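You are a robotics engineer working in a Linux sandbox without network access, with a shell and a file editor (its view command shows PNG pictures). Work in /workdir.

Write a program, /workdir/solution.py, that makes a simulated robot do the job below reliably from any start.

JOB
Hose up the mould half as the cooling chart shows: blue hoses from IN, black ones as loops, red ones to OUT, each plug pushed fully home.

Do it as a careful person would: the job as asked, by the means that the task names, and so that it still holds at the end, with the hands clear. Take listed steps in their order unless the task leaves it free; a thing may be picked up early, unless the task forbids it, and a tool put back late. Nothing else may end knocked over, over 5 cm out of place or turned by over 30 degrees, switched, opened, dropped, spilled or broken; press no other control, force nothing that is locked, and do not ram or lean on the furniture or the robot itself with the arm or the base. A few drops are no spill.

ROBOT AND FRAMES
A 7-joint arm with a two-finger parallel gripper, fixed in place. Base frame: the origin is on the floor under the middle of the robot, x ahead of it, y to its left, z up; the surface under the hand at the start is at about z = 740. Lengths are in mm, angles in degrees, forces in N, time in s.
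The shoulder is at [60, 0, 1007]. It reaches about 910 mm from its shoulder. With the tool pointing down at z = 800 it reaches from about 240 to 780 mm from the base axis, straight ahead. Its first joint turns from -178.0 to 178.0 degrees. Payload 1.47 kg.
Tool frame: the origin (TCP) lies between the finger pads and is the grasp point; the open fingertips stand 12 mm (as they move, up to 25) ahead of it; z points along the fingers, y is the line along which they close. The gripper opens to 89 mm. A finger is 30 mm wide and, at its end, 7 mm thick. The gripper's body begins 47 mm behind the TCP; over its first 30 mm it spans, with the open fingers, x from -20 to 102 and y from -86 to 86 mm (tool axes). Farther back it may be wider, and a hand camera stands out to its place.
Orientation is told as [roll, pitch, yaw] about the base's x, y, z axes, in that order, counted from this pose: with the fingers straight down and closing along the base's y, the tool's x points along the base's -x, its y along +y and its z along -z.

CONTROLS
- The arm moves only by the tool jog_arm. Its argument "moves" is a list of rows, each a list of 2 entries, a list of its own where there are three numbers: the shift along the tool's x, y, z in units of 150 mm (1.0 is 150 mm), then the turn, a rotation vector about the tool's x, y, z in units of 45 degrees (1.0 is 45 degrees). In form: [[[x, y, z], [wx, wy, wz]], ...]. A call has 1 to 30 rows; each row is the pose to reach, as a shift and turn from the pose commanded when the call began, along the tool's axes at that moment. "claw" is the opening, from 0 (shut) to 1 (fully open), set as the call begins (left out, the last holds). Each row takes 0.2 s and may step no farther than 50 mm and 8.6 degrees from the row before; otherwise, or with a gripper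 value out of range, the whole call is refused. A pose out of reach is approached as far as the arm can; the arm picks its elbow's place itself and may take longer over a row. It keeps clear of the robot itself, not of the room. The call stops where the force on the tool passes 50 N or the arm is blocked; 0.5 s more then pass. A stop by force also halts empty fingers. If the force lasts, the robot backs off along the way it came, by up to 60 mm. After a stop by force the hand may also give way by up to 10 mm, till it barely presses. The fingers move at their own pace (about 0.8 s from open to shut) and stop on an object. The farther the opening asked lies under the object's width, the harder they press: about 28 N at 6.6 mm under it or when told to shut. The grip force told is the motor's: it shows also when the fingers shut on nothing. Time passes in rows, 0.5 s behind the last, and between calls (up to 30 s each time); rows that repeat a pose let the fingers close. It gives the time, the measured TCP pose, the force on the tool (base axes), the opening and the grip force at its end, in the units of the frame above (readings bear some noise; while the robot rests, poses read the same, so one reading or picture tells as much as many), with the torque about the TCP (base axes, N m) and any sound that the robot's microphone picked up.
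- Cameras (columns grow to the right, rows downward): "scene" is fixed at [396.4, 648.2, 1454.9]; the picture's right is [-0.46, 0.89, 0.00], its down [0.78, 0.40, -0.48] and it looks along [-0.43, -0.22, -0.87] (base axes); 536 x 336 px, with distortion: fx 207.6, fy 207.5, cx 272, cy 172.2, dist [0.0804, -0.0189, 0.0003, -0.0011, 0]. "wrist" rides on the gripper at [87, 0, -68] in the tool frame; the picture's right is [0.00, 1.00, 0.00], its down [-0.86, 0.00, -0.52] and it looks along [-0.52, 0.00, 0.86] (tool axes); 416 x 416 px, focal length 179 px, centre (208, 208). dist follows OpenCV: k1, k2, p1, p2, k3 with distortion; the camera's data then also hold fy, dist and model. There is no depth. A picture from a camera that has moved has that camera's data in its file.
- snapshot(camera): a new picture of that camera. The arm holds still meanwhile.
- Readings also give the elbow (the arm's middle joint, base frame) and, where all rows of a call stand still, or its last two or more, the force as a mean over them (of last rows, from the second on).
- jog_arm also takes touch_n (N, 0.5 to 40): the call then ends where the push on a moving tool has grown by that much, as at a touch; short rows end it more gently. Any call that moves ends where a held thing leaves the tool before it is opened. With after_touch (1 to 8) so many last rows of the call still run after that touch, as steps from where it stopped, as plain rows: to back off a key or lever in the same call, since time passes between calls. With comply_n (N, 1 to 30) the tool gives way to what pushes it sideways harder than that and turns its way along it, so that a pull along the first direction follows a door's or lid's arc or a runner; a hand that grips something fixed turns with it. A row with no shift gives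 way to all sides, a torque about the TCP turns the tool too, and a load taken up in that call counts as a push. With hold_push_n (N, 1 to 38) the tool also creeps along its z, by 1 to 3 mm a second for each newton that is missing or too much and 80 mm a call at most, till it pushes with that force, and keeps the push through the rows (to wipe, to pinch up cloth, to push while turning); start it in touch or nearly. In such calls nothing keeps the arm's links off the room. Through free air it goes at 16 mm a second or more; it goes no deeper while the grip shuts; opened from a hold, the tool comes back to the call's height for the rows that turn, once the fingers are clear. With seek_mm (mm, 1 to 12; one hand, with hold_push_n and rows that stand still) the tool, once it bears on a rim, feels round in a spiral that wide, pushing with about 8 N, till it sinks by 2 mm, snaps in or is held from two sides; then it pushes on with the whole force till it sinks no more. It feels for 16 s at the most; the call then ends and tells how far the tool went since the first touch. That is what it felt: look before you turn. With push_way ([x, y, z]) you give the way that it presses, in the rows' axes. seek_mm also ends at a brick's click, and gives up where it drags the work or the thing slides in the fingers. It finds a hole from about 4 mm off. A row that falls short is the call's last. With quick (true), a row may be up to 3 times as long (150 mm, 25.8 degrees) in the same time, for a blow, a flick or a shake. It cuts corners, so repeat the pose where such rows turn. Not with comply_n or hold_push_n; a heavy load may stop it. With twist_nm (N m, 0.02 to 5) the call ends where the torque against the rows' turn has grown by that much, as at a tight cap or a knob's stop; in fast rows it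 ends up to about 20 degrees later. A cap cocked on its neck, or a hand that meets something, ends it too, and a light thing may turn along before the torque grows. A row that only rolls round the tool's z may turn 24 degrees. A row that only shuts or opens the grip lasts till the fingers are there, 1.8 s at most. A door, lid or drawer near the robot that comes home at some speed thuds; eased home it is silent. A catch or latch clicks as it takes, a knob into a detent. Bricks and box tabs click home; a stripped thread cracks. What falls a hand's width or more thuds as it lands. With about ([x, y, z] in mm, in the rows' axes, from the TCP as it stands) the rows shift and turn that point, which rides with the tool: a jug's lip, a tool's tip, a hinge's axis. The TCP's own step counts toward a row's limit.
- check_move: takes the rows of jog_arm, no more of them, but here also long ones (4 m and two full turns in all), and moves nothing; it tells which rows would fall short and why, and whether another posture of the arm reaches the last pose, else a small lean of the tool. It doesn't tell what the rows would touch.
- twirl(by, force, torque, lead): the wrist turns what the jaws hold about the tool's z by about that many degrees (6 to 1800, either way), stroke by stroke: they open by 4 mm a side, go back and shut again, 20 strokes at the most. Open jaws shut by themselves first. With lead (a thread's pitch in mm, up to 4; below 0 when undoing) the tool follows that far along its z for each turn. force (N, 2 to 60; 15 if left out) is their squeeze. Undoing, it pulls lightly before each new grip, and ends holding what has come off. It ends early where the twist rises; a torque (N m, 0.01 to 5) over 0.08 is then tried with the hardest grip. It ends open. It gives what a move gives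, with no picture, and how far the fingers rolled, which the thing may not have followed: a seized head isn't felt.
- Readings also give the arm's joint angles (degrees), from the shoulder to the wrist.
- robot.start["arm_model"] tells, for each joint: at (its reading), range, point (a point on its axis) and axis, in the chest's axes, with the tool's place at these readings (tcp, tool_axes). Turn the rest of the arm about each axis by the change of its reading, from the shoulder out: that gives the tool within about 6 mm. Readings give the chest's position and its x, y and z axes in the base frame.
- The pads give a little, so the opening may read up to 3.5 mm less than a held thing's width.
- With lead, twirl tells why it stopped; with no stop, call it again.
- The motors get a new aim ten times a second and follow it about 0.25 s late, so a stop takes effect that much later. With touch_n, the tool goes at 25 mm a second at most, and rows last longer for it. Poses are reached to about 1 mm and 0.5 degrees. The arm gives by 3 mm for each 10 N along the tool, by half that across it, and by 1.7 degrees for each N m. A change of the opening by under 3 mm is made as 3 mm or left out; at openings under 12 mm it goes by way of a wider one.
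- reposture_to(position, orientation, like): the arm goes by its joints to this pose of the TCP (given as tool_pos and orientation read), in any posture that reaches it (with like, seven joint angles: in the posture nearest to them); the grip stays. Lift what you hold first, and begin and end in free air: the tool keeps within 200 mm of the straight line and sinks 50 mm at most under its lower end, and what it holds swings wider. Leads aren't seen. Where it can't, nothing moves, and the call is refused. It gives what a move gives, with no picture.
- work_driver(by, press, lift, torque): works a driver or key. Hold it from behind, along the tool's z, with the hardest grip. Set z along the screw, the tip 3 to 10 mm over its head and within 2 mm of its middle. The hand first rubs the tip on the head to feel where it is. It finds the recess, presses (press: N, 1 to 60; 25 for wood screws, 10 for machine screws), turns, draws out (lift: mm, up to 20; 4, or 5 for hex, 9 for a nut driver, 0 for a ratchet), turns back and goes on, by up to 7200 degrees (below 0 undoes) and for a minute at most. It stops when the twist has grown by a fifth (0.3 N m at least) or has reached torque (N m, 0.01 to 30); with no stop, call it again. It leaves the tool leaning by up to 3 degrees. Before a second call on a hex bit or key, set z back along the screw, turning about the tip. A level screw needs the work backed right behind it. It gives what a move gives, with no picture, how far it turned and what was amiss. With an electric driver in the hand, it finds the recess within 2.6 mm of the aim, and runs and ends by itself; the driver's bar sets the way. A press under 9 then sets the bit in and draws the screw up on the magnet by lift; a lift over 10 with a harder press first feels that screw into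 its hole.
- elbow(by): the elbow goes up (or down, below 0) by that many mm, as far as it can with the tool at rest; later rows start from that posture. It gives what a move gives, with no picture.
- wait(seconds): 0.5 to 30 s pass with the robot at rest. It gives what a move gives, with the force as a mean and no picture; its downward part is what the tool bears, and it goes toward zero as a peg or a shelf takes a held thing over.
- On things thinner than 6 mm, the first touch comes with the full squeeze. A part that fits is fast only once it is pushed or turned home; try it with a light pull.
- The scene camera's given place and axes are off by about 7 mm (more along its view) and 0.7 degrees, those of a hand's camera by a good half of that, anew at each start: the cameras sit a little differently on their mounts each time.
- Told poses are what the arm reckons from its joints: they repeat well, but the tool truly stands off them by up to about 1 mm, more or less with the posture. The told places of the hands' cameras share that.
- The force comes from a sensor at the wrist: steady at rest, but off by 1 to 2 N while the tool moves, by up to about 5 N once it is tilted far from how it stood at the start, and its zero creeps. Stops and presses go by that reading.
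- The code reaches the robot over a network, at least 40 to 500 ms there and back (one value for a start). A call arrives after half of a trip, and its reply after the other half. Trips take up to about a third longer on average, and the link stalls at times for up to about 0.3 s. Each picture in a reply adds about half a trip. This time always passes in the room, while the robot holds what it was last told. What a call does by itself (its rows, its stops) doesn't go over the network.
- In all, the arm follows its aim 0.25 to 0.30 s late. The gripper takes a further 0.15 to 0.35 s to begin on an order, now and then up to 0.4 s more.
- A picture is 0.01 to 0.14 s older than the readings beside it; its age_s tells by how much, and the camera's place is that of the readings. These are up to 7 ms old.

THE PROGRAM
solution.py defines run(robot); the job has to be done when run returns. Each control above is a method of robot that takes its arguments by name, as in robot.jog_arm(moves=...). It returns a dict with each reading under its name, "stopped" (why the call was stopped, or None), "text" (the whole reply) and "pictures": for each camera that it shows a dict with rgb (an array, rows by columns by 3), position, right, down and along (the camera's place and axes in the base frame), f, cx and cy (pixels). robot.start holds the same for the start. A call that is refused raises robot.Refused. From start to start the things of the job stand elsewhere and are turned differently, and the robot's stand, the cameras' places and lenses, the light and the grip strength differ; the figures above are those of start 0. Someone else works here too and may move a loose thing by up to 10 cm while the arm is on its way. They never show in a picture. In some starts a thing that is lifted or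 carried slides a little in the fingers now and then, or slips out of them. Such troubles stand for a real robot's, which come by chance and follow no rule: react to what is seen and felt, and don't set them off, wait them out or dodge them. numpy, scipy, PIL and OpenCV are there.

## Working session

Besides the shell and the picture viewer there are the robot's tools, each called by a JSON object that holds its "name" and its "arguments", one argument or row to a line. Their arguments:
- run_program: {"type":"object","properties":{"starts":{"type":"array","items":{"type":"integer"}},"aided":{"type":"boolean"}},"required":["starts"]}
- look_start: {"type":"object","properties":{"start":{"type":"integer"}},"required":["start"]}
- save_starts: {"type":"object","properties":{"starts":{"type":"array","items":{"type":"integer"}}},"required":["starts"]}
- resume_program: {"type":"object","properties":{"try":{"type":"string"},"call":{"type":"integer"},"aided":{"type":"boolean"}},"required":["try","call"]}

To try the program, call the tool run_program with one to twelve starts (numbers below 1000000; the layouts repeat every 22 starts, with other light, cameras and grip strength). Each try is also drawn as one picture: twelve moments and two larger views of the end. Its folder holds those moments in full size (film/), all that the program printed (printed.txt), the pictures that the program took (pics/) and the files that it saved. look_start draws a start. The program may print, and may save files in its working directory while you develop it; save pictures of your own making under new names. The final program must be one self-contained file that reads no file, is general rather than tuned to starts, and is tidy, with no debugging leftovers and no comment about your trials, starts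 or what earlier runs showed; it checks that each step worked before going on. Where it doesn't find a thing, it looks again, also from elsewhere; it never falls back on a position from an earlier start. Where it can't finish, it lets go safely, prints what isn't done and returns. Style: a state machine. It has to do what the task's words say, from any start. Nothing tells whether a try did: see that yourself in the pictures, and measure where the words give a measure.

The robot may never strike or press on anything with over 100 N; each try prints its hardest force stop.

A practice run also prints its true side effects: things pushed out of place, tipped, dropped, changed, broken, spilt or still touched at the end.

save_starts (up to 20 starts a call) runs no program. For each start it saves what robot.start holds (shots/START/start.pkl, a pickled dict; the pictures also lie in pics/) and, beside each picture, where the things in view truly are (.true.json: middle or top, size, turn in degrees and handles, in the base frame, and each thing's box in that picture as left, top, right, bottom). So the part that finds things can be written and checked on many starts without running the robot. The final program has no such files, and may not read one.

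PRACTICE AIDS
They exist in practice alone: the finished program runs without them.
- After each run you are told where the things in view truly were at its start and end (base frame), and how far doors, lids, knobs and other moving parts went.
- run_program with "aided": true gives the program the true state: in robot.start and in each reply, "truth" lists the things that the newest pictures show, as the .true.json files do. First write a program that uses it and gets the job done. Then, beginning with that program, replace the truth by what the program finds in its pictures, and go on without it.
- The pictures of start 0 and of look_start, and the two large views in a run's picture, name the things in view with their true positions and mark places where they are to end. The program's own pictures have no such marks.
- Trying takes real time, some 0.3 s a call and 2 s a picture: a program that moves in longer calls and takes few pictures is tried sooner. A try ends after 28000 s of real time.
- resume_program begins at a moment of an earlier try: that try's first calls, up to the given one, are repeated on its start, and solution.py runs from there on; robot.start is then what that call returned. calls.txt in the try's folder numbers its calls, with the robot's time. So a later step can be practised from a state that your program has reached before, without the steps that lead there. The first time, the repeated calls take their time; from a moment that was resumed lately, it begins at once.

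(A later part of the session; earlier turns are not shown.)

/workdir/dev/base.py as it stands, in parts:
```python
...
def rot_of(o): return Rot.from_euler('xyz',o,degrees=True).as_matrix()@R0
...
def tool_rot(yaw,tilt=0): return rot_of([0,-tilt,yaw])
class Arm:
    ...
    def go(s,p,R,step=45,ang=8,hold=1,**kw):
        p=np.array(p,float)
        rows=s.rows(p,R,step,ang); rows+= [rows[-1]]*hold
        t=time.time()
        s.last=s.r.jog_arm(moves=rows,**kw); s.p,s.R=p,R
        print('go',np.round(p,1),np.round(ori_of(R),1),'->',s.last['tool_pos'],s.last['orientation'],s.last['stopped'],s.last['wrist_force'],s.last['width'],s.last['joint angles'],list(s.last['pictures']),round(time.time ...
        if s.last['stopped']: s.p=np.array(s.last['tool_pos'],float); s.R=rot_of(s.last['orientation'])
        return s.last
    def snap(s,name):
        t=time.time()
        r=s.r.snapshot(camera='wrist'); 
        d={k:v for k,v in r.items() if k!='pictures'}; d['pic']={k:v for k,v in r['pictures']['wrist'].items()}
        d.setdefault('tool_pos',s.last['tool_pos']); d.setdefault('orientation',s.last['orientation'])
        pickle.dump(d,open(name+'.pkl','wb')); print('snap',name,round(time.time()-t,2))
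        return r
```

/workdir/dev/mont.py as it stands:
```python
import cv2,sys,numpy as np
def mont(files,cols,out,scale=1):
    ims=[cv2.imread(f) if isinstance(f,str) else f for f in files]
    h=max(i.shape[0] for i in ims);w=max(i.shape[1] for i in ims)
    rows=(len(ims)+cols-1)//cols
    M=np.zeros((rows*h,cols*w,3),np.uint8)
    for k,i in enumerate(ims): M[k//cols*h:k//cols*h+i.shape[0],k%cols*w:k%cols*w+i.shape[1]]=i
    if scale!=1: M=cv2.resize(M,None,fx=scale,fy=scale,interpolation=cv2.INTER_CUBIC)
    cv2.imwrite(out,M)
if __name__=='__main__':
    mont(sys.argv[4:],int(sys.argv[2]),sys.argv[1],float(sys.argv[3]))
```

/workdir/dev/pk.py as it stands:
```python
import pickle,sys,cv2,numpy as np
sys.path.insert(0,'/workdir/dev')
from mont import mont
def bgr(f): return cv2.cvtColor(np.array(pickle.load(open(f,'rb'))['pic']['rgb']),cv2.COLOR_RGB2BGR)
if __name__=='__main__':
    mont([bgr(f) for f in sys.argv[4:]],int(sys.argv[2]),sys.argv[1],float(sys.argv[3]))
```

```bash
cd /workdir; cat > dev/kin.py <<'E'
import pickle,numpy as np,sys
sys.path.insert(0,'/workdir/dev')
from base import *
from scipy.optimize import least_squares
class Kin:
    def __init__(s,start):
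        m=start['arm_model'];s.q0=np.array(m['at']);s.P=np.array(m['point'])+start['chest position'];s.A=np.array(m['axis']);s.A/=np.linalg.norm(s.A,axis=1)[:,None]
        s.t=np.array(m['tcp'])+start['chest position'];s.R=np.array(m['tool_axes']).T;s.rng=np.array(m['range'])
    def fk(s,q):
        Rs=Rot.from_rotvec(s.A*np.radians(np.array(q)-s.q0)[:,None]).as_matrix()
        R=np.eye(3);t=np.zeros(3);pts=[];ax=[]
        for i in range(7):
            pts.append(R@s.P[i]+t);ax.append(R@s.A[i])
            t=t+R@(s.P[i]-Rs[i]@s.P[i]);R=R@Rs[i]
        return R@s.t+t,R@s.R,np.array(pts),np.array(ax)
    def ik(s,p,R,q,fix):
        q=np.array(q,float);fr=[i for i in range(7) if i!=fix]
        for it in range(60):
            t,Rc,pts,ax=s.fk(q)
            e=np.r_[p-t,300*Rot.from_matrix(R@Rc.T).as_rotvec()]
            if np.linalg.norm(e)<.05: return q
            J=np.r_[np.cross(ax,t-pts).T,300*ax.T][:,fr]
            d=np.degrees(np.linalg.solve(J.T@J+25*np.eye(6),J.T@e));d*=min(1,10/np.abs(d).max());q[fr]+=d
        return None
if __name__=='__main__':
    st=pickle.load(open('shots/0/start.pkl','rb'));K=Kin(st)
    print(K.fk([41.6, 19.0, 1.2, 120.6, -5.0, 20.5, -171.9])[0],K.fk([-22.2, 2.2, 63.9, 130.0, -20.7, 9.5, -159.1])[0])
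    x,c,n,l=pickle.load(open('dev/ba0.pkl','rb'))
    for s in [290,248,147,63,-63,-147,-248,-290]:
        p=c+s*l-18*n+[0,0,16];R=tool_rot(45);az=np.degrees(np.arctan2(p[1],p[0]-60))
        print('port',s,'az',round(az-45))
        for sg in(-1,1):
            q=[az,40,0,90,0,50,az-45-180];out=[]
            for j3 in range(0,121,10):
                q[2]=sg*j3;q=K.ik(p,R,q,2)
                if q is None:break
                if j3%30==0: print('   ',np.round(q).astype(int),'elbow',K.fk(q)[2][3].round())
E
python3 dev/kin.py
python3 - <<'E'
import pickle,numpy as np,cv2
for i in range(22):
    d=pickle.load(open(f'shots/{i}/start.pkl','rb'));out=[]
    for cam in ('wrist','scene'):
        w=d['pictures'][cam];im=w['rgb'].astype(float);r,g,b=im.transpose(2,0,1)
        H,W=r.shape;v,u=np.mgrid[:H,:W];ray=w['along']+w['right']*((u-w['cx'])/w['f'])[...,None]+w['down']*((v-w['cy'])/w['f'])[...,None]
        P=w['position']+ray*((800-w['position'][2])/ray[...,2])[...,None];ok=(np.hypot(P[...,0],P[...,1])<950)&(P[...,0]>100)&(ray[...,2]<0)
        pts=[]
        for m in((b>1.9*r)&(b>1.4*g)&(b>50),(r>2.5*g)&(r>2.5*b)&(r>80)):
            m=cv2.morphologyEx((m&ok).astype(np.uint8),cv2.MORPH_OPEN,np.ones((7,7)));n,L,S,C=cv2.connectedComponentsWithStats(m)
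            if n>1: k=1+S[1:,4].argmax();pts.append(P[L==k].mean(0)[:2])
        if len(pts)==2:
            c=(pts[0]+pts[1])/2;l=pts[0]-pts[1];yaw=np.degrees(np.arctan2(-l[0],l[1]));out.append((c.round().tolist(),round(np.linalg.norm(l)),round(yaw),round(np.degrees(np.arctan2(c[1],c[0]-60))-yaw),round(np.hypot(c[0]-60,c[1]))))
    print(i,out)
E
```

```text
[487.65788278 394.2345109  850.20768763] [485.89473154 395.77737754 989.79395005]
port 290 az 22
    [  67   48    0   73    0   59 -158] elbow [ 159.  233. 1163.]
    [  86   52  -30   72   27   62 -171] elbow [ 103.  258. 1149.]
    [ 101   65  -60   70   55   74 -182] elbow [  54.  281. 1105.]
    [ 106   85  -90   68   85   92 -188] elbow [  32.  295. 1033.]
    [ 101  105 -120   69  116  111 -185] elbow [ 52. 293. 958.]
    [  67   48    0   73    0   59 -158] elbow [ 159.  233. 1163.]
    [  48   52   30   72  -27   62 -145] elbow [ 215.  210. 1149.]
    [  34   65   60   70  -55   74 -133] elbow [ 266.  191. 1105.]
    [  29   85   90   68  -85   92 -128] elbow [ 292.  185. 1033.]
    [  34  105  120   69 -116  111 -131] elbow [277. 198. 958.]
port 248 az 19
    [  64   45    0   79    0   56 -161] elbow [ 169.  219. 1177.]
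    [  84   49  -30   78   26   60 -175] elbow [ 111.  248. 1164.]
    [ 100   63  -60   76   54   71 -187] elbow [  58.  277. 1117.]
    [ 106   85  -90   74   85   91 -193] elbow [  32.  295. 1034.]
    [ 100  107 -120   75  116  113 -190] elbow [ 55. 292. 948.]
    [  64   45    0   79    0   56 -161] elbow [ 169.  219. 1177.]
    [  43   49   30   78  -26   60 -147] elbow [ 227.  191. 1164.]
    [  27   63   60   76  -54   71 -135] elbow [ 282.  166. 1117.]
    [  22   85   90   74  -85   91 -129] elbow [ 312.  156. 1034.]
    [  27  107  120   75 -116  113 -133] elbow [295. 173. 948.]
port 147 az 10
    [  55   40    0   88    0   52 -170] elbow [ 192.  186. 1198.]
    [  78   44  -30   87   25   56 -185] elbow [ 137.  226. 1185.]
    [  95   59  -60   84   53   68 -198] elbow [  81.  268. 1136.]
    [ 102   84  -90   82   84   91 -205] elbow [  51.  296. 1037.]
    [  95  110 -120   83  115  115 -202] elbow [ 79. 288. 933.]
    [  55   40    0   88    0   52 -170] elbow [ 192.  186. 1198.]
    [  32   44   30   87  -25   56 -156] elbow [ 247.  148. 1185.]
    [  14   59   60   84  -53   68 -142] elbow [ 305.  109. 1136.]
    [   8   84   90   82  -84   91 -135] elbow [ 342.   90. 1037.]
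    [  14  110  120   83 -115  115 -139] elbow [325. 114. 933.]
port 63 az 2
    [  47   38    0   91    0   51 -178] elbow [ 212.  163. 1204.]
    [  70   43  -30   90   25   54 -192] elbow [ 163.  210. 1192.]
    [  89   58  -60   87   53   67 -206] elbow [ 111.  260. 1142.]
    [  96   84  -90   85   84   91 -214] elbow [  82.  295. 1039.]
    [  89  111 -120   86  115  116 -211] elbow [111. 282. 928.]
    [  47   38    0   91    0   51 -178] elbow [ 212.  163. 1204.]
    [  24   43   30   90  -25   54 -163] elbow [ 262.  117. 1192.]
    [   5   58   60   87  -53   67 -150] elbow [ 316.   69. 1142.]
    [  -2   84   90   85  -84   91 -142] elbow [ 353.   43. 1039.]
    [   5  111  120   86 -115  116 -145] elbow [339.  71. 928.]
port -63 az -10
    [  35   40    0   88    0   52 -190] elbow [ 246.  132. 1198.]
    [  58   44  -30   87   25   56 -204] elbow [ 208.  187. 1185.]
    [  76   59  -60   84   53   68 -217] elbow [ 169.  245. 1136.]
    [  83   84  -90   82   84   91 -225] elbow [ 150.  282. 1037.]
    [  76  110 -120   83  115  115 -221] elbow [174. 265. 933.]
    [  35   40    0   88    0   52 -190] elbow [ 246.  132. 1198.]
    [  13   44   30   87  -25   56 -175] elbow [ 286.   77. 1185.]
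    [  -5   59   60   84  -53   68 -162] elbow [ 328.   21. 1136.]
    [ -12   84   90   82  -84   91 -154] elbow [ 356.   -8. 1037.]
    [  -5  110  120   83 -115  115 -158] elbow [348.  20. 933.]
port -147 az -17
    [  28   44    0   81    0   55 -197] elbow [ 273.  113. 1182.]
    [  49   48  -30   80   26   59 -211] elbow [ 243.  171. 1169.]
    [  65   62  -60   78   54   71 -223] elbow [ 215.  227. 1121.]
    [  71   85  -90   76   85   91 -230] elbow [ 204.  259. 1035.]
    [  65  107 -120   77  116  113 -226] elbow [222. 242. 945.]
    [  28   44    0   81    0   55 -197] elbow [ 273.  113. 1182.]
    [   7   48   30   80  -26   59 -183] elbow [ 304.   55. 1169.]
    [  -9   62   60   78  -54   71 -171] elbow [3.350e+02 1.000e+00 1.121e+03]
    [ -15   85   90   76  -85   91 -164] elbow [ 356.  -26. 1035.]
    [  -9  107  120   77 -116  113 -168] elbow [351.  -2. 945.]
port -248 az -25
    [  20   52    0   66    0   62 -205] elbow [ 309.   89. 1144.]
    [  37   57  -30   65   27   65 -218] elbow [ 291.  142. 1131.]
    [  50   68  -60   62   56   76 -228] elbow [ 278.  185. 1091.]
    [  54   85  -90   61   86   92 -232] elbow [ 275.  205. 1031.]
    [  50  102 -120   62  116  109 -229] elbow [284. 193. 970.]
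    [  20   52    0   66    0   62 -205] elbow [ 309.   89. 1144.]
    [   2   57   30   65  -27   65 -193] elbow [ 328.   38. 1131.]
    [ -10   68   60   62  -56   76 -183] elbow [ 346.   -4. 1091.]
    [ -14   85   90   61  -86   92 -178] elbow [ 356.  -22. 1031.]
    [ -10  102  120   62 -116  109 -181] elbow [356.  -6. 970.]
port -290 az -28
    [  17   58    0   55    0   66 -208] elbow [ 326.   79. 1116.]
    [  31   62  -30   54   28   70 -219] elbow [ 313.  123. 1105.]
    [  41   72  -60   52   57   79 -228] elbow [ 306.  155. 1072.]
    [  45   86  -90   51   87   93 -231] elbow [ 305.  168. 1029.]
    [  41   99 -120   52  117  107 -229] elbow [311. 159. 986.]
    [  17   58    0   55    0   66 -208] elbow [ 326.   79. 1116.]
    [   2   62   30   54  -28   70 -197] elbow [ 339.   36. 1105.]
    [  -8   72   60   52  -57   79 -189] elbow [ 351.    5. 1072.]
    [ -11   86   90   51  -87   93 -185] elbow [ 357.   -6. 1029.]
    [  -8   99  120   52 -117  107 -188] elbow [357.   5. 986.]
0 [([548.0, 434.0], 542, 47, -5, 653)]
1 [([506.0, 392.0], 520, 48, -7, 594), ([495.0, 331.0], 535, 42, -5, 547)]
2 [([482.0, 399.0], 490, 42, 2, 581), ([506.0, 424.0], 566, 45, -2, 616)]
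3 [([450.0, 432.0], 501, 41, 7, 582), ([464.0, 393.0], 541, 43, 2, 563)]
4 [([580.0, 322.0], 529, 46, -14, 612), ([554.0, 276.0], 536, 43, -13, 566)]
5 [([517.0, 444.0], 478, 47, -3, 637)]
6 []
7 [([676.0, -184.0], 493, 1, -17, 643)]
8 [([456.0, 479.0], 547, 46, 4, 621)]
9 [([511.0, 469.0], 533, 47, -1, 651), ([515.0, 442.0], 532, 43, 1, 634)]
10 [([464.0, 444.0], 507, 43, 5, 600)]
11 [([497.0, 476.0], 508, 44, 3, 646), ([515.0, 446.0], 532, 43, 2, 637)]
12 [([473.0, 388.0], 507, 47, -4, 566), ([546.0, 408.0], 568, 45, -5, 634)]
13 [([507.0, 329.0], 512, 45, -9, 555)]
14 [([494.0, 276.0], 305, 61, -28, 515), ([453.0, 425.0], 569, 45, 2, 579)]
15 [([458.0, 411.0], 492, 50, -4, 573), ([460.0, 358.0], 534, 42, 0, 536)]
16 [([514.0, 353.0], 463, 49, -12, 575), ([519.0, 318.0], 532, 47, -12, 558)]
17 [([514.0, 327.0], 535, 45, -9, 559)]
18 [([591.0, 260.0], 525, 48, -22, 591)]
19 [([436.0, 472.0], 518, 46, 5, 603)]
20 [([548.0, -90.0], 540, 1, -11, 496)]
21 [([469.0, 375.0], 523, 44, -1, 555)]
```

```bash
cd /workdir
cat dev/base.py > solution.py; cat >> solution.py <<'E'
def run(robot):
    a=Arm(robot)
    c=np.array([536.1,417.7,787.5]); yaw=45
    n=np.array([np.cos(np.radians(yaw)),np.sin(np.radians(yaw)),0]); l=np.array([-n[1],n[0],0]); z=np.array([0,0,1.])
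    a.go([340,310,900],tool_rot(-69))
    for w in (89,45,30,22,16,0):
        a.go([340,310,774],tool_rot(-69),claw=w/89,hold=5)
        r=a.go([340,310,745],tool_rot(-69),step=2,touch_n=3)
        print('TOUCH',w,r['width'],r['tool_pos'],r['wrist_force'])
        a.go([340,310,780],tool_rot(-69))
        a.snap('f%d'%w)
    h=np.array([np.cos(np.radians(-69)),np.sin(np.radians(-69)),0])
    p=np.array([480,400,0.])-7*h
    a.go(p+820*z,tool_rot(-69),claw=32/89)
    a.go(p+766.5*z,tool_rot(-69),step=15); a.snap('g0')
    r=a.go(p+766.5*z,tool_rot(-69),claw=0); print(r['text']); a.snap('g1')
    a.go(p+860*z,tool_rot(-69),step=20); r=a.snap('g2'); print(r['truth'])
    P=c+248*l
    a.go(P-120*n+80*z,tool_rot(45),step=15,ang=6); r=a.snap('g3'); print(r['truth'])
    a.go(P-40*n+17*z,tool_rot(45),step=15,ang=6); r=a.snap('g4'); print(r['truth'])
    r=a.go(P-22*n+17*z,tool_rot(45),step=2,touch_n=3); print(r['text']); r=a.snap('g5'); print(r['truth'])
    r=robot.jog_arm(moves=[[[0,0,0],[0,0,0]]]*3,hold_push_n=30,seek_mm=5,push_way=[-1,0,0]); print(r['text']); a.last=r; r=a.snap('g6'); print(r['truth'])
    a.p=np.array(a.last['tool_pos']);a.R=rot_of(a.last['orientation'])
    r=a.go(a.p,a.R,claw=28/89); print(r['text'])
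    a.go(a.p+60*z,a.R); a.snap('g7')
    a.go(P-150*n+220*z,tool_rot(45)); r=a.snap('g8'); print(r['truth'])
E
```

```text
(no output)
```

{"name": "run_program", "arguments": {
  "starts": [0],
  "aided": true
}}

```text
start 0: the program ran to its end; ended at 75 s after 45 calls; force stops 0; side effects: none; picture: runs/005_start0/film.png
truly, at the start (base frame, mm): blue hose middle [366.0, 540.0, 744.0]; blue hose plug middle [253.0, 679.0, 748.0], turned 36.0 degrees; blue hose plug middle [480.0, 400.0, 748.0], turned 21.0 degrees; blue hose middle [294.0, 582.0, 744.0]; blue hose plug middle [168.0, 710.0, 748.0], turned 43.0 degrees; blue hose plug middle [421.0, 454.0, 748.0], turned -134.0 degrees; black hose middle [333.0, 460.0, 744.0]; black hose plug middle [248.0, 582.0, 748.0], turned -135.0 degrees; black hose plug middle [404.0, 328.0, 748.0], turned 24.0 degrees; black hose middle [541.0, 129.0, 744.0]; black hose plug middle [428.0, 228.0, 748.0], turned 47.0 degrees; black hose plug middle [653.0, 30.0, 748.0], turned -126.0 degrees; red hose middle [537.0, 245.0, 744.0]; red hose plug middle [417.0, 379.0, 748.0], turned 39.0 degrees; red hose plug middle [657.0, 111.0, 748.0], turned 37.0 degrees; red hose middle [700.0, 193.0, 744.0]
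truly, at the end (base frame, mm): blue hose middle [366.0, 540.0, 744.0]; blue hose plug middle [253.0, 679.0, 748.0], turned 36.0 degrees; blue hose plug middle [480.0, 400.0, 748.0], turned 21.0 degrees; blue hose middle [294.0, 582.0, 744.0]; blue hose plug middle [168.0, 710.0, 748.0], turned 43.0 degrees; blue hose plug middle [421.0, 454.0, 748.0], turned -134.0 degrees; black hose middle [333.0, 460.0, 744.0]; black hose plug middle [248.0, 582.0, 749.0], turned 39.0 degrees; black hose plug middle [406.0, 329.0, 748.0], turned -153.0 degrees; black hose middle [541.0, 129.0, 744.0]; black hose plug middle [428.0, 228.0, 748.0], turned 47.0 degrees; black hose plug middle [653.0, 30.0, 748.0], turned -126.0 degrees; red hose middle [537.0, 245.0, 744.0]; red hose plug middle [417.0, 379.0, 748.0], turned 39.0 degrees; red hose plug middle [657.0, 111.0, 748.0], turned 37.0 degrees; red hose middle [700.0, 193.0, 744.0]
: 'blue hose', 'centre': [366.0, 540.0, 744.0], 'corners': [[467.0, 416.0, 748.0], [467.0, 416.0, 748.0], [266.0, 664.0, 748.0], [266.0, 664.0, 748.0]], 'top_z': 748.0}, {'name': 'blue hose plug', 'centre': [253.0, 679.0, 748.0], 'size': [17.0, 17.0, 40.0], 'yaw': 36.0, 'tilt': 90, 'foot_top_z': [740.0, 757.0]}, {'name': 'blue hose plug', 'centre': [480.0, 400.0, 748.0], 'size': [17.0, 17.0, 40.0], 'yaw': 21.0, 'tilt': 90, 'foot_top_z': [740.0, 757.0]}, {'name': 'blue hose', 'centre': [294.0, 582.0, 744.0], 'corners': [[181.0, 696.0, 748.0], [407.0, 468.0, 748.0], [407.0, 468.0, 748.0], [181.0, 696.0, 748.0]], 'top_z': 748.0}, {'name': 'blue hose plug', 'centre': [168.0, 710.0, 748.0], 'size': [17.0, 17.0, 40.0], 'yaw': 43.0, 'tilt': 90, 'foot_top_z': [740.0, 757.0]}, {'name': 'blue hose plug', 'centre': [421.0, 454.0, 748.0], 'size': [17.0, 17.0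, 40.0], 'yaw': -134.0, 'tilt': 90, 'foot_top_z': [740.0, 757.0]}, {'name': 'black hose', 'centre': [333.0, 460.0, 744.0], 'corners': [[397.0, 347.0, 748.0], [397.0, 347.0, 748.0], [261.0, 567.0, 748.0], [261.0, 567.0, 748.0]], 'top_z': 748.0}, {'name': 'black hose plug', 'centre': [248.0, 582.0, 749.0], 'size': [17.0, 17.0, 40.0], 'yaw': 39.0, 'tilt': 90, 'foot_top_z': [740.0, 757.0]}, {'name': 'black hose plug', 'centre': [406.0, 329.0, 748.0], 'size': [17.0, 17.0, 40.0], 'yaw': -153.0, 'tilt': 90, 'foot_top_z': [740.0, 757.0]}, {'name': 'black hose', 'centre': [541.0, 129.0, 744.0], 'corners': [[443.0, 215.0, 748.0], [638.0, 43.0, 748.0], [638.0, 43.0, 748.0], [443.0, 215.0, 748.0]], 'top_z': 748.0}, {'name': 'black hose plug', 'centre': [428.0, 228.0, 748.0], 'size': [17.0, 17.0, 40.0], 'yaw': 47.0, 'tilt': 90, 'foot_top_z': [740.0, 757.0]}, {'name': 'black hose plug', 'centre': [653.0, 30.0, 748.0], 'size': [17.0, 17.0, 40.0], 'yaw': -126.0, 'tilt': 90, 'foot_top_z': [740.0, 757.0]}, {'name': 'red hose', 'centre': [537.0, 245.0, 744.0], 'corners': [[644.0, 126.0, 748.0], [644.0, 126.0, 748.0], [430.0, 364.0, 748.0], [430.0, 364.0, 748.0]], 'top_z': 748.0}, {'name': 'red hose plug', 'centre': [417.0, 379.0, 748.0], 'size': [17.0, 17.0, 40.0], 'yaw': 39.0, 'tilt': 90, 'foot_top_z': [740.0, 757.0]}, {'name': 'red hose plug', 'centre': [657.0, 111.0, 748.0], 'size': [17.0, 17.0, 40.0], 'yaw': 37.0, 'tilt': 90, 'foot_top_z': [740.0, 757.0]}, {'name': 'red hose', 'centre': [700.0, 193.0, 744.0], 'corners': [[569.0, 286.0, 748.0], [831.0, 101.0, 748.0], [831.0, 101.0, 748.0], [569.0, 286.0, 748.0]], 'top_z': 748.0}]
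```

```bash
cd /workdir; d=runs/005_start0; grep -v "^\[{" $d/printed.txt | grep -v "^snap\|chest\|^elbow" | cut -c1-220; python3 dev/pk.py dev/a.png 4 1 $d/f{30,16,0}.pkl $d/g{0,1,2,3,4,5,6,7,8}.pkl
```

```text
go [340. 310. 900.] [  0.   0. -69.] -> [339.4, 309.4, 899.9] [-0.2, -0.2, -69.0] None [0.0, -0.3, 0.7] 88.8 [48.6, -4.8, -0.7, 134.0, -0.1, 51.1, -63.0] [] 2.9
go [340. 310. 774.] [  0.   0. -69.] -> [339.9, 309.4, 774.2] [-0.2, -0.1, -69.0] None [0.4, -0.4, 0.0] 88.8 [47.7, 11.4, 0.2, 139.8, -0.2, 29.1, -63.0] [] 2.51
go [340. 310. 745.] [  0.   0. -69.] -> [340.4, 309.9, 752.3] [-0.1, -0.1, -69.0] stopped in row 13: the force on the tool changed by as much as was asked; the commanded pose now lies on the row's line, as far along as t
TOUCH 89 88.8 [340.4, 309.9, 752.3] [-0.1, 0.2, 0.9]
go [340. 310. 780.] [  0.   0. -69.] -> [338.9, 309.9, 780.3] [0.2, 0.0, -69.0] None [0.0, 0.4, 0.5] 88.8 [47.2, 10.2, 0.8, 140.2, -0.4, 29.5, -62.7] [] 1.95
go [340. 310. 774.] [  0.   0. -69.] -> [339.0, 309.7, 774.2] [0.1, 0.0, -69.0] None [-0.1, 0.0, 0.0] 45.2 [47.2, 11.2, 0.8, 140.2, -0.5, 28.6, -62.7] [] 2.19
go [340. 310. 745.] [  0.   0. -69.] -> [339.1, 310.0, 763.5] [0.1, 0.0, -69.0] stopped in row 7: the force on the tool changed by as much as was asked; the commanded pose now lies on the row's line, as far along as the 
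TOUCH 45 45.2 [339.1, 310.0, 763.5] [0.3, 0.2, 0.7]
go [340. 310. 780.] [  0.   0. -69.] -> [340.0, 310.0, 779.9] [0.1, 0.0, -69.0] None [0.0, 0.0, 0.5] 45.2 [46.8, 10.4, 1.1, 139.9, -0.5, 29.6, -62.7] [] 1.48
go [340. 310. 774.] [  0.   0. -69.] -> [340.1, 310.0, 774.0] [0.1, 0.0, -69.0] None [-0.1, -0.1, 0.0] 30.0 [46.8, 11.4, 1.1, 139.9, -0.6, 28.6, -62.7] [] 1.93
go [340. 310. 745.] [  0.   0. -69.] -> [340.1, 310.2, 764.8] [0.0, 0.0, -69.0] stopped in row 7: the force on the tool changed by as much as was asked; the commanded pose now lies on the row's line, as far along as the 
TOUCH 30 30.0 [340.1, 310.2, 764.8] [-0.2, 0.0, 0.9]
go [340. 310. 780.] [  0.   0. -69.] -> [339.7, 309.9, 779.8] [0.1, 0.0, -69.0] None [0.1, -0.2, 0.5] 30.0 [46.5, 10.4, 1.4, 140.0, -0.6, 29.6, -62.6] [] 0.96
go [340. 310. 774.] [  0.   0. -69.] -> [339.8, 309.9, 774.5] [0.1, 0.0, -69.0] None [0.3, 0.3, 0.5] 22.0 [46.5, 11.2, 1.4, 140.0, -0.7, 28.7, -62.6] [] 1.28
go [340. 310. 745.] [  0.   0. -69.] -> [339.9, 310.2, 765.0] [0.0, 0.0, -69.0] stopped in row 7: the force on the tool changed by as much as was asked; the commanded pose now lies on the row's line, as far along as the 
TOUCH 22 22.0 [339.9, 310.2, 765.0] [0.0, -0.5, 1.1]
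go [340. 310. 780.] [  0.   0. -69.] -> [340.0, 309.6, 780.1] [0.1, 0.0, -69.0] None [0.1, -0.1, 0.0] 22.0 [46.1, 10.3, 1.7, 140.0, -0.7, 29.6, -62.6] [] 0.75
go [340. 310. 774.] [  0.   0. -69.] -> [340.2, 309.8, 774.2] [0.1, 0.0, -69.0] None [0.4, 0.0, 0.1] 16.0 [46.1, 11.3, 1.7, 140.0, -0.8, 28.7, -62.5] [] 1.28
go [340. 310. 745.] [  0.   0. -69.] -> [340.3, 309.9, 765.1] [0.1, 0.0, -69.0] stopped in row 7: the force on the tool changed by as much as was asked; the commanded pose now lies on the row's line, as far along as the 
TOUCH 16 16.0 [340.3, 309.9, 765.1] [0.1, 0.1, 0.6]
go [340. 310. 780.] [  0.   0. -69.] -> [339.9, 309.5, 780.2] [0.1, 0.0, -69.0] None [0.1, 0.2, -0.1] 16.0 [45.8, 10.3, 2.0, 140.0, -0.8, 29.6, -62.5] [] 0.65
go [340. 310. 774.] [  0.   0. -69.] -> [340.4, 309.8, 774.6] [0.1, 0.0, -69.0] None [-0.5, 0.2, 0.2] 0.0 [45.8, 11.3, 2.0, 140.0, -0.9, 28.7, -62.4] [] 1.53
go [340. 310. 745.] [  0.   0. -69.] -> [340.1, 310.1, 764.2] [0.1, 0.0, -69.0] stopped in row 8: the force on the tool changed by as much as was asked; the commanded pose now lies on the row's line, as far along as the 
TOUCH 0 0.0 [340.1, 310.1, 764.2] [0.2, -0.5, 0.6]
go [340. 310. 780.] [  0.   0. -69.] -> [339.7, 309.8, 780.4] [-0.1, 0.1, -69.0] None [-0.4, 0.4, -0.2] 0.0 [45.4, 10.4, 2.4, 139.8, -0.7, 29.9, -62.7] [] 1.09
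go [477.5 406.5 820. ] [  0.   0. -69.] -> [477.8, 406.2, 819.0] [-0.2, 0.0, -69.0] None [-0.2, 0.4, 0.0] 32.0 [42.2, 31.3, 2.2, 99.3, -1.4, 49.6, -65.9] [] 1.61
go [477.5 406.5 766.5] [  0.   0. -69.] -> [480.7, 409.2, 791.6] [5.8, 1.8, -69.6] None [-17.6, -16.2, 38.1] 30.8 [42.7, 31.7, 1.8, 105.9, -2.8, 36.5, -64.0] [] 1.42
go [477.5 406.5 766.5] [  0.   0. -69.] -> [490.5, 411.7, 794.5] [4.5, 1.5, -69.7] None [2.5, -4.9, 33.8] 0.0 [42.1, 33.3, 1.9, 102.1, -2.3, 40.0, -64.9] [] 2.01
clock: 39.7
tool_pos: [490.5, 411.7, 794.5]
orientation: [4.5, 1.5, -69.7]
wrist_force: [2.5, -4.9, 33.8]
mean force: [-3.82, -7.94, 35.07]
ft_torque: [0.73, -1.08, -0.11]
width: 0.0
grip_force: 23.2
joint angles: [42.1, 33.3, 1.9, 102.1, -2.3, 40.0, -64.9]
joints allow a turn about the tool's z of: [270.0, -140.0]
go [477.5 406.5 860. ] [  0.   0. -69.] -> [477.5, 405.6, 859.7] [0.0, 0.1, -69.2] None [0.5, -0.2, 0.0] 0.0 [43.0, 27.6, 1.4, 97.9, -0.7, 54.4, -66.2] [] 1.43
go [275.9 508.2 867.5] [ 0.  0. 45.] -> [276.6, 507.6, 867.5] [0.0, 0.1, 44.9] None [0.3, -0.1, 0.2] 0.0 [43.9, 23.7, 25.9, 105.4, -12.5, 53.8, -149.6] [] 4.08
go [332.5 564.8 804.5] [ 0.  0. 45.] -> [332.4, 563.8, 804.0] [0.0, 0.1, 44.9] None [0.2, -0.4, -0.2] 0.0 [47.5, 42.9, 22.0, 85.9, -18.1, 54.9, -150.2] [] 2.36
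go [345.2 577.5 804.5] [ 0.  0. 45.] -> [345.5, 577.1, 804.6] [0.0, 0.1, 44.9] None [0.0, 0.0, 0.3] 0.0 [48.3, 46.4, 21.6, 79.7, -18.4, 57.5, -151.2] [] 2.82
clock: 51.7
tool_pos: [345.5, 577.1, 804.6]
orientation: [0.0, 0.1, 44.9]
wrist_force: [0.0, 0.0, 0.3]
ft_torque: [0.0, 0.0, 0.0]
width: 0.0
grip_force: 22.8
joint angles: [48.3, 46.4, 21.6, 79.7, -18.4, 57.5, -151.2]
joints allow a turn about the tool's z of: [360.0, -30.0]
clock: 69.3
tool_pos: [349.0, 582.5, 807.7]
orientation: [0.6, 0.6, 45.4]
wrist_force: [-7.9, -4.0, -2.3]
mean force: [-6.59, -4.6, -0.84]
ft_torque: [0.07, -0.09, 0.02]
width: 0.0
grip_force: 23.1
joint angles: [48.1, 47.9, 22.3, 76.7, -18.2, 59.3, -152.3]
joints allow a turn about the tool's z of: [360.0, -30.0]
the tool went since the first touch: [-0.6, 0.5, 2.7]
go [349.  582.5 807.7] [ 0.6  0.6 45.4] -> [349.1, 582.3, 807.9] [0.5, 0.4, 45.4] None [-0.4, -0.5, 0.8] 28.0 [48.1, 47.7, 22.3, 76.9, -18.3, 59.2, -152.2] [] 1.76
clock: 71.5
tool_pos: [349.1, 582.3, 807.9]
orientation: [0.5, 0.4, 45.4]
wrist_force: [-0.4, -0.5, 0.8]
mean force: [-0.5, -0.64, 0.61]
ft_torque: [0.04, -0.01, -0.02]
width: 28.0
grip_force: 0.1
joint angles: [48.1, 47.7, 22.3, 76.9, -18.3, 59.2, -152.2]
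joints allow a turn about the tool's z of: [360.0, -30.0]
go [349.  582.5 867.7] [ 0.6  0.6 45.4] -> [354.9, 582.6, 872.0] [0.5, 0.0, 45.1] None [0.8, 0.2, 0.1] 28.0 [47.3, 43.7, 23.7, 73.1, -17.1, 66.5, -153.2] [] 0.88
go [ 254.7  487.  1007.5] [ 0.  0. 45.] -> [258.4, 486.8, 1010.0] [0.1, -0.2, 44.6] None [0.1, -0.4, -0.1] 28.0 [39.5, 10.7, 31.2, 98.5, -5.8, 72.2, -152.7] [] 1.24
```

View /workdir/dev/a.png

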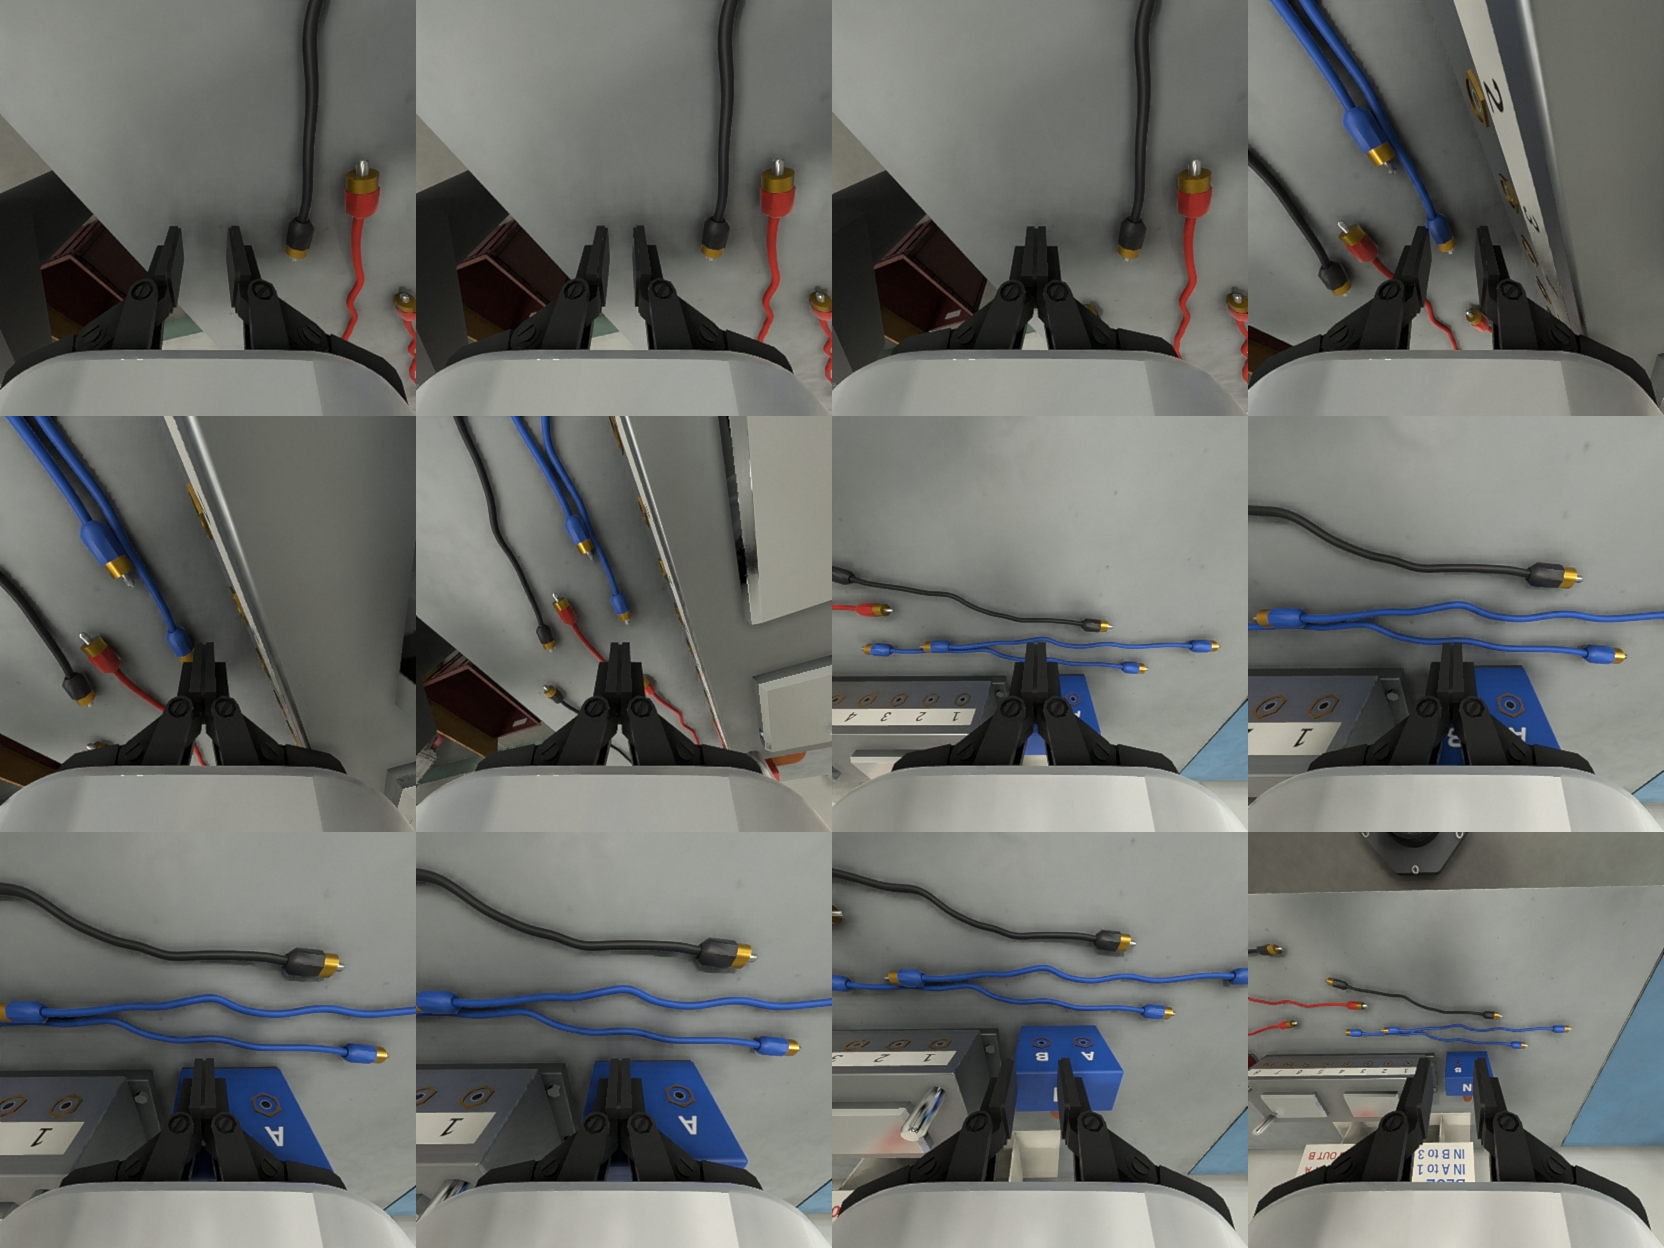

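```bash
cd /workdir; grep -m1 -o "stopped in row.*" runs/005_start0/printed.txt | cut -c1-400; python3 - <<'E'
import cv2,sys
sys.path.insert(0,'dev')
from mont import mont
L=[]
for s,(x,y) in {7:(380,60),3:(60,80),9:(70,60),21:(410,90),5:(215,95),14:(75,80)}.items():
    im=cv2.imread(f'shots/{s}/pics/000_scene.png');x=max(60,x);y=max(60,y);L.append(im[y-60:y+60,x-60:x+60])
mont(L,6,'dev/b.png',2.3)
E
cat dev/base.py > solution.py; cat >> solution.py <<'E'
def T(r,name): print('   ',[(t['centre'],t['yaw'],t['tilt']) for t in r['truth'] if t['name']==name+' hose plug'])
def run(robot):
    a=Arm(robot)
    c=np.array([536.1,417.7,787.5]); yaw=45
    n=np.array([np.cos(np.radians(yaw)),np.sin(np.radians(yaw)),0]); l=np.array([-n[1],n[0],0]); z=np.array([0,0,1.])
    h=np.array([np.cos(np.radians(-66)),np.sin(np.radians(-66)),0])
    p=np.array([404,328,0.])-6*h
    a.go(p+900*z,tool_rot(-66),claw=32/89)
    a.go(p+820*z,tool_rot(-66),claw=32/89)
    a.go(p+766.5*z,tool_rot(-66),step=15); a.snap('g0')
    r=a.go(p+766.5*z,tool_rot(-66),claw=0,hold=4); print(r['text']); a.snap('g1')
    a.go(p+860*z,tool_rot(-66),step=20); r=a.snap('g2'); T(r,'black')
    P=c+105*l
    a.go(P-120*n+80*z,tool_rot(45),step=15,ang=6); r=a.snap('g3'); T(r,'black')
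    a.go(P-40*n+18*z,tool_rot(45),step=15,ang=6); r=a.snap('g4'); T(r,'black')
    r=a.go(P-20*n+18*z,tool_rot(45),step=2,touch_n=3); print(r['text']); r=a.snap('g5'); T(r,'black')
    r=robot.jog_arm(moves=[[[0,0,0],[0,0,0]]]*3,hold_push_n=30,seek_mm=5,push_way=[-1,0,0]); print(r['text'],list(r)); a.last=r; r=a.snap('g6'); T(r,'black')
    r=a.go(a.p,a.R,claw=28/89); print(r['text'])
    a.go(a.p+60*z,a.R); a.snap('g7')
    a.p=np.array(a.last['tool_pos']);a.R=rot_of(a.last['orientation'])
    a.go(P-150*n+220*z,tool_rot(45),claw=1); r=a.snap('g8'); T(r,'black')
E
```

```text
stopped in row 13: the force on the tool changed by as much as was asked; the commanded pose now lies on the row's line, as far along as the tool got [-0.1, 0.2, 0.9] 88.8 [47.4, 15.1, 0.4, 139.7, -0.4, 25.4, -62.9] [] 5.01
```

{"name": "run_program", "arguments": {
  "starts": [0],
  "aided": true
}}

```text
start 0: the program ran to its end; ended at 37 s after 21 calls; force stops 0; side effects: none; picture: runs/006_start0/film.png
truly, at the start (base frame, mm): blue hose middle [366.0, 540.0, 744.0]; blue hose plug middle [253.0, 679.0, 748.0], turned 36.0 degrees; blue hose plug middle [480.0, 400.0, 748.0], turned 21.0 degrees; blue hose middle [294.0, 582.0, 744.0]; blue hose plug middle [168.0, 710.0, 748.0], turned 43.0 degrees; blue hose plug middle [421.0, 454.0, 748.0], turned -134.0 degrees; black hose middle [333.0, 460.0, 744.0]; black hose plug middle [248.0, 582.0, 748.0], turned -135.0 degrees; black hose plug middle [404.0, 328.0, 748.0], turned 24.0 degrees; black hose middle [541.0, 129.0, 744.0]; black hose plug middle [428.0, 228.0, 748.0], turned 47.0 degrees; black hose plug middle [653.0, 30.0, 748.0], turned -126.0 degrees; red hose middle [537.0, 245.0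, 744.0]; red hose plug middle [417.0, 379.0, 748.0], turned 39.0 degrees; red hose plug middle [657.0, 111.0, 748.0], turned 37.0 degrees; red hose middle [700.0, 193.0, 744.0]
truly, at the end (base frame, mm): blue hose middle [366.0, 540.0, 744.0]; blue hose plug middle [253.0, 679.0, 748.0], turned 36.0 degrees; blue hose plug middle [480.0, 400.0, 748.0], turned 21.0 degrees; blue hose middle [294.0, 582.0, 744.0]; blue hose plug middle [168.0, 710.0, 748.0], turned 43.0 degrees; blue hose plug middle [421.0, 454.0, 748.0], turned -134.0 degrees; black hose middle [332.0, 457.0, 765.0]; black hose plug middle [229.0, 543.0, 749.0], turned 26.0 degrees; black hose plug middle [452.0, 482.0, 789.0], turned 66.0 degrees; black hose middle [541.0, 129.0, 744.0]; black hose plug middle [428.0, 228.0, 748.0], turned 47.0 degrees; black hose plug middle [653.0, 30.0, 748.0], turned -126.0 degrees; red hose middle [537.0, 245.0, 744.0]; red hose plug middle [417.0, 379.0, 748.0], turned 39.0 degrees; red hose plug middle [657.0, 111.0, 748.0], turned 37.0 degrees; red hose middle [700.0, 193.0, 744.0]
, [0.0, 0.0, 1.0]]
stopped in row 9: the force on the tool changed by as much as was asked; the commanded pose now lies on the row's line, as far along as the tool got
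snap g5 0.52
    [([237.0, 544.0, 748.0], 21.0, 90), ([449.0, 479.0, 788.0], -159.0, 90), ([428.0, 228.0, 748.0], 47.0, 90), ([653.0, 30.0, 748.0], -126.0, 90)]
clock: 32.3
tool_pos: [449.1, 479.8, 808.3]
orientation: [-1.7, 8.7, 44.7]
wrist_force: [-0.4, -1.1, 0.5]
mean force: [-7.11, -8.35, 2.25]
ft_torque: [0.1, -0.06, 0.01]
width: 16.8
grip_force: 27.8
joint angles: [45.5, 46.1, 8.4, 75.1, -7.2, 68.1, -169.7]
elbow: [228.0, 182.1, 1173.0]
joints allow a turn about the tool's z of: [360.0, -10.0]
the tool went since the first touch: [4.0, 4.6, 2.9]
chest position: [0.3, -0.1, 1007.0]
chest axes: [[1.0, 0.0, 0.0], [0.0, 1.0, 0.0], [0.0, 0.0, 1.0]]
stopped in row 3: it sank and bears again, or is held from two sides; the commanded pose is now the measured one ['stopped', 'text', 'clock', 'tool_pos', 'orientation', 'wrist_force', 'mean force', 'ft_torque', 'width', 'grip_force', 'joint angles', 'elbow', "joints allow a turn about the tool's z of", 'the tool went since the first touch', 'chest position', 'chest axes', 'stopped in row 3', 'truth', 'pictures']
snap g6 0.53
    [([235.0, 544.0, 749.0], 12.0, 85), ([452.0, 482.0, 790.0], 55.0, 82), ([428.0, 228.0, 748.0], 47.0, 90), ([653.0, 30.0, 748.0], -126.0, 90)]
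go [443.9 474.3 805.2] [-0.2 -0.2 45. ] -> [449.1, 479.9, 808.3] [-1.7, 8.7, 44.7] None [0.4, -0.5, 0.0] 28.4 [45.5, 46.2, 8.4, 75.0, -7.2, 68.1, -169.7] [] 2.97
clock: 33.9
tool_pos: [449.1, 479.9, 808.3]
orientation: [-1.7, 8.7, 44.7]
wrist_force: [0.4, -0.5, 0.0]
mean force: [0.2, -0.73, 0.19]
ft_torque: [0.07, 0.06, -0.03]
width: 28.4
grip_force: 0.0
joint angles: [45.5, 46.2, 8.4, 75.0, -7.2, 68.1, -169.7]
elbow: [228.0, 182.1, 1173.0]
joints allow a turn about the tool's z of: [360.0, -10.0]
chest position: [0.3, -0.1, 1007.0]
chest axes: [[1.0, 0.0, 0.0], [0.0, 1.0, 0.0], [0.0, 0.0, 1.0]]
go [443.9 474.3 865.2] [-0.2 -0.2 45. ] -> [454.0, 488.0, 867.4] [-1.7, 8.7, 44.7] None [0.3, -0.8, 0.5] 28.4 [45.6, 45.0, 9.3, 67.1, -7.2, 77.2, -169.9] [] 1.55
snap g7 0.46
go [ 355.8  385.9 1007.5] [ 0.  0. 45.] -> [356.1, 385.9, 1007.5] [0.0, 0.0, 44.9] None [0.1, 0.4, 0.3] 88.8 [39.5, 1.9, 13.2, 108.0, -0.5, 70.1, -172.0] [] 2.22
snap g8 0.44
    [([229.0, 543.0, 749.0], 26.0, 90), ([452.0, 482.0, 789.0], 66.0, 87), ([428.0, 228.0, 748.0], 47.0, 90), ([653.0, 30.0, 748.0], -126.0, 90)]
```

View /workdir/dev/b.png

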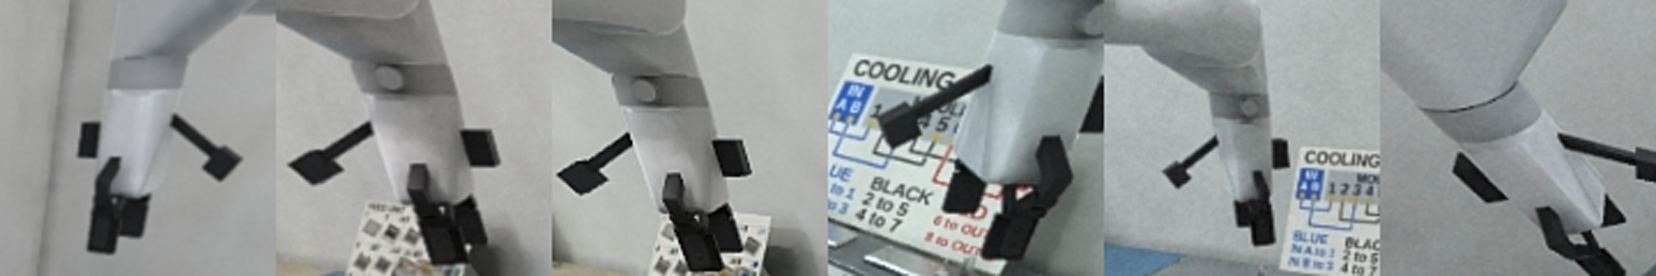

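```bash
cd /workdir; d=runs/006_start0; grep "^go\|^    \[" $d/printed.txt | head -14| cut -c1-170; python3 dev/pk.py dev/a.png 3 1.3 $d/g{0,1,2,3,4,5,6,7,8}.pkl
```

```text
go [401.6 333.5 900. ] [  0.   0. -66.] -> [401.5, 332.8, 899.7] [0.2, -0.3, -66.1] None [-0.3, -0.3, 0.7] 32.4 [49.0, 5.8, -4.7, 121.7, 0.2, 52.4, -69.7] [] 2.79
go [401.6 333.5 820. ] [  0.   0. -66.] -> [401.6, 333.3, 820.0] [0.1, -0.1, -66.1] None [0.5, -0.2, -0.4] 32.4 [48.0, 13.9, -3.7, 126.0, 1.1, 40.1, -70.4] [] 1.41
go [401.6 333.5 766.5] [  0.   0. -66.] -> [401.3, 333.1, 765.9] [0.1, -0.2, -66.0] None [-0.2, 0.2, 0.4] 32.4 [49.5, 21.0, -5.0, 127.1, 3.1, 32.0, -71.8] [] 1.86
go [401.6 333.5 766.5] [  0.   0. -66.] -> [401.5, 333.3, 766.1] [0.1, -0.1, -66.0] None [-0.1, 0.2, 0.5] 16.8 [49.5, 21.0, -5.0, 127.1, 3.1, 32.0, -71.8] [] 3.13
go [401.6 333.5 860. ] [  0.   0. -66.] -> [401.5, 333.4, 859.9] [0.1, -0.2, -66.0] None [0.1, -0.3, 0.0] 16.8 [49.1, 9.5, -4.9, 124.3, 0.8, 46.2, -70.2] [] 3.98
    [([259.0, 570.0, 750.0], -68.0, 71), ([404.0, 328.0, 842.0], -155.0, 90), ([428.0, 228.0, 748.0], 47.0, 90), ([653.0, 30.0, 748.0], -126.0, 90)]
go [377.  407.1 867.5] [ 0.  0. 45.] -> [377.3, 407.3, 867.2] [-0.2, -0.1, 45.0] None [-0.1, 0.6, -0.2] 16.8 [44.3, 15.5, 8.3, 114.8, -3.1, 49.8, -170.7] [] 10.89
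    [([237.0, 544.0, 749.0], 2.0, 81), ([382.0, 412.0, 850.0], 154.0, 90), ([428.0, 228.0, 748.0], 47.0, 90), ([653.0, 30.0, 748.0], -126.0, 90)]
go [433.6 463.7 805.5] [ 0.  0. 45.] -> [433.8, 463.5, 805.2] [-0.2, -0.1, 45.0] None [0.0, 0.0, -0.4] 16.8 [44.8, 34.9, 7.5, 96.4, -5.9, 49.0, -170.1] [] 5.51
    [([241.0, 543.0, 748.0], 13.0, 90), ([439.0, 468.0, 788.0], 136.0, 90), ([428.0, 228.0, 748.0], 47.0, 90), ([653.0, 30.0, 748.0], -126.0, 90)]
go [447.7 477.8 805.5] [ 0.  0. 45.] -> [443.9, 474.3, 805.2] [-0.2, -0.2, 45.0] stopped in row 9: the force on the tool changed by as much as was asked; the commanded po
    [([237.0, 544.0, 748.0], 21.0, 90), ([449.0, 479.0, 788.0], -159.0, 90), ([428.0, 228.0, 748.0], 47.0, 90), ([653.0, 30.0, 748.0], -126.0, 90)]
    [([235.0, 544.0, 749.0], 12.0, 85), ([452.0, 482.0, 790.0], 55.0, 82), ([428.0, 228.0, 748.0], 47.0, 90), ([653.0, 30.0, 748.0], -126.0, 90)]
go [443.9 474.3 805.2] [-0.2 -0.2 45. ] -> [449.1, 479.9, 808.3] [-1.7, 8.7, 44.7] None [0.4, -0.5, 0.0] 28.4 [45.5, 46.2, 8.4, 75.0, -7.2, 68.1, -169.7] [] 2.97
```

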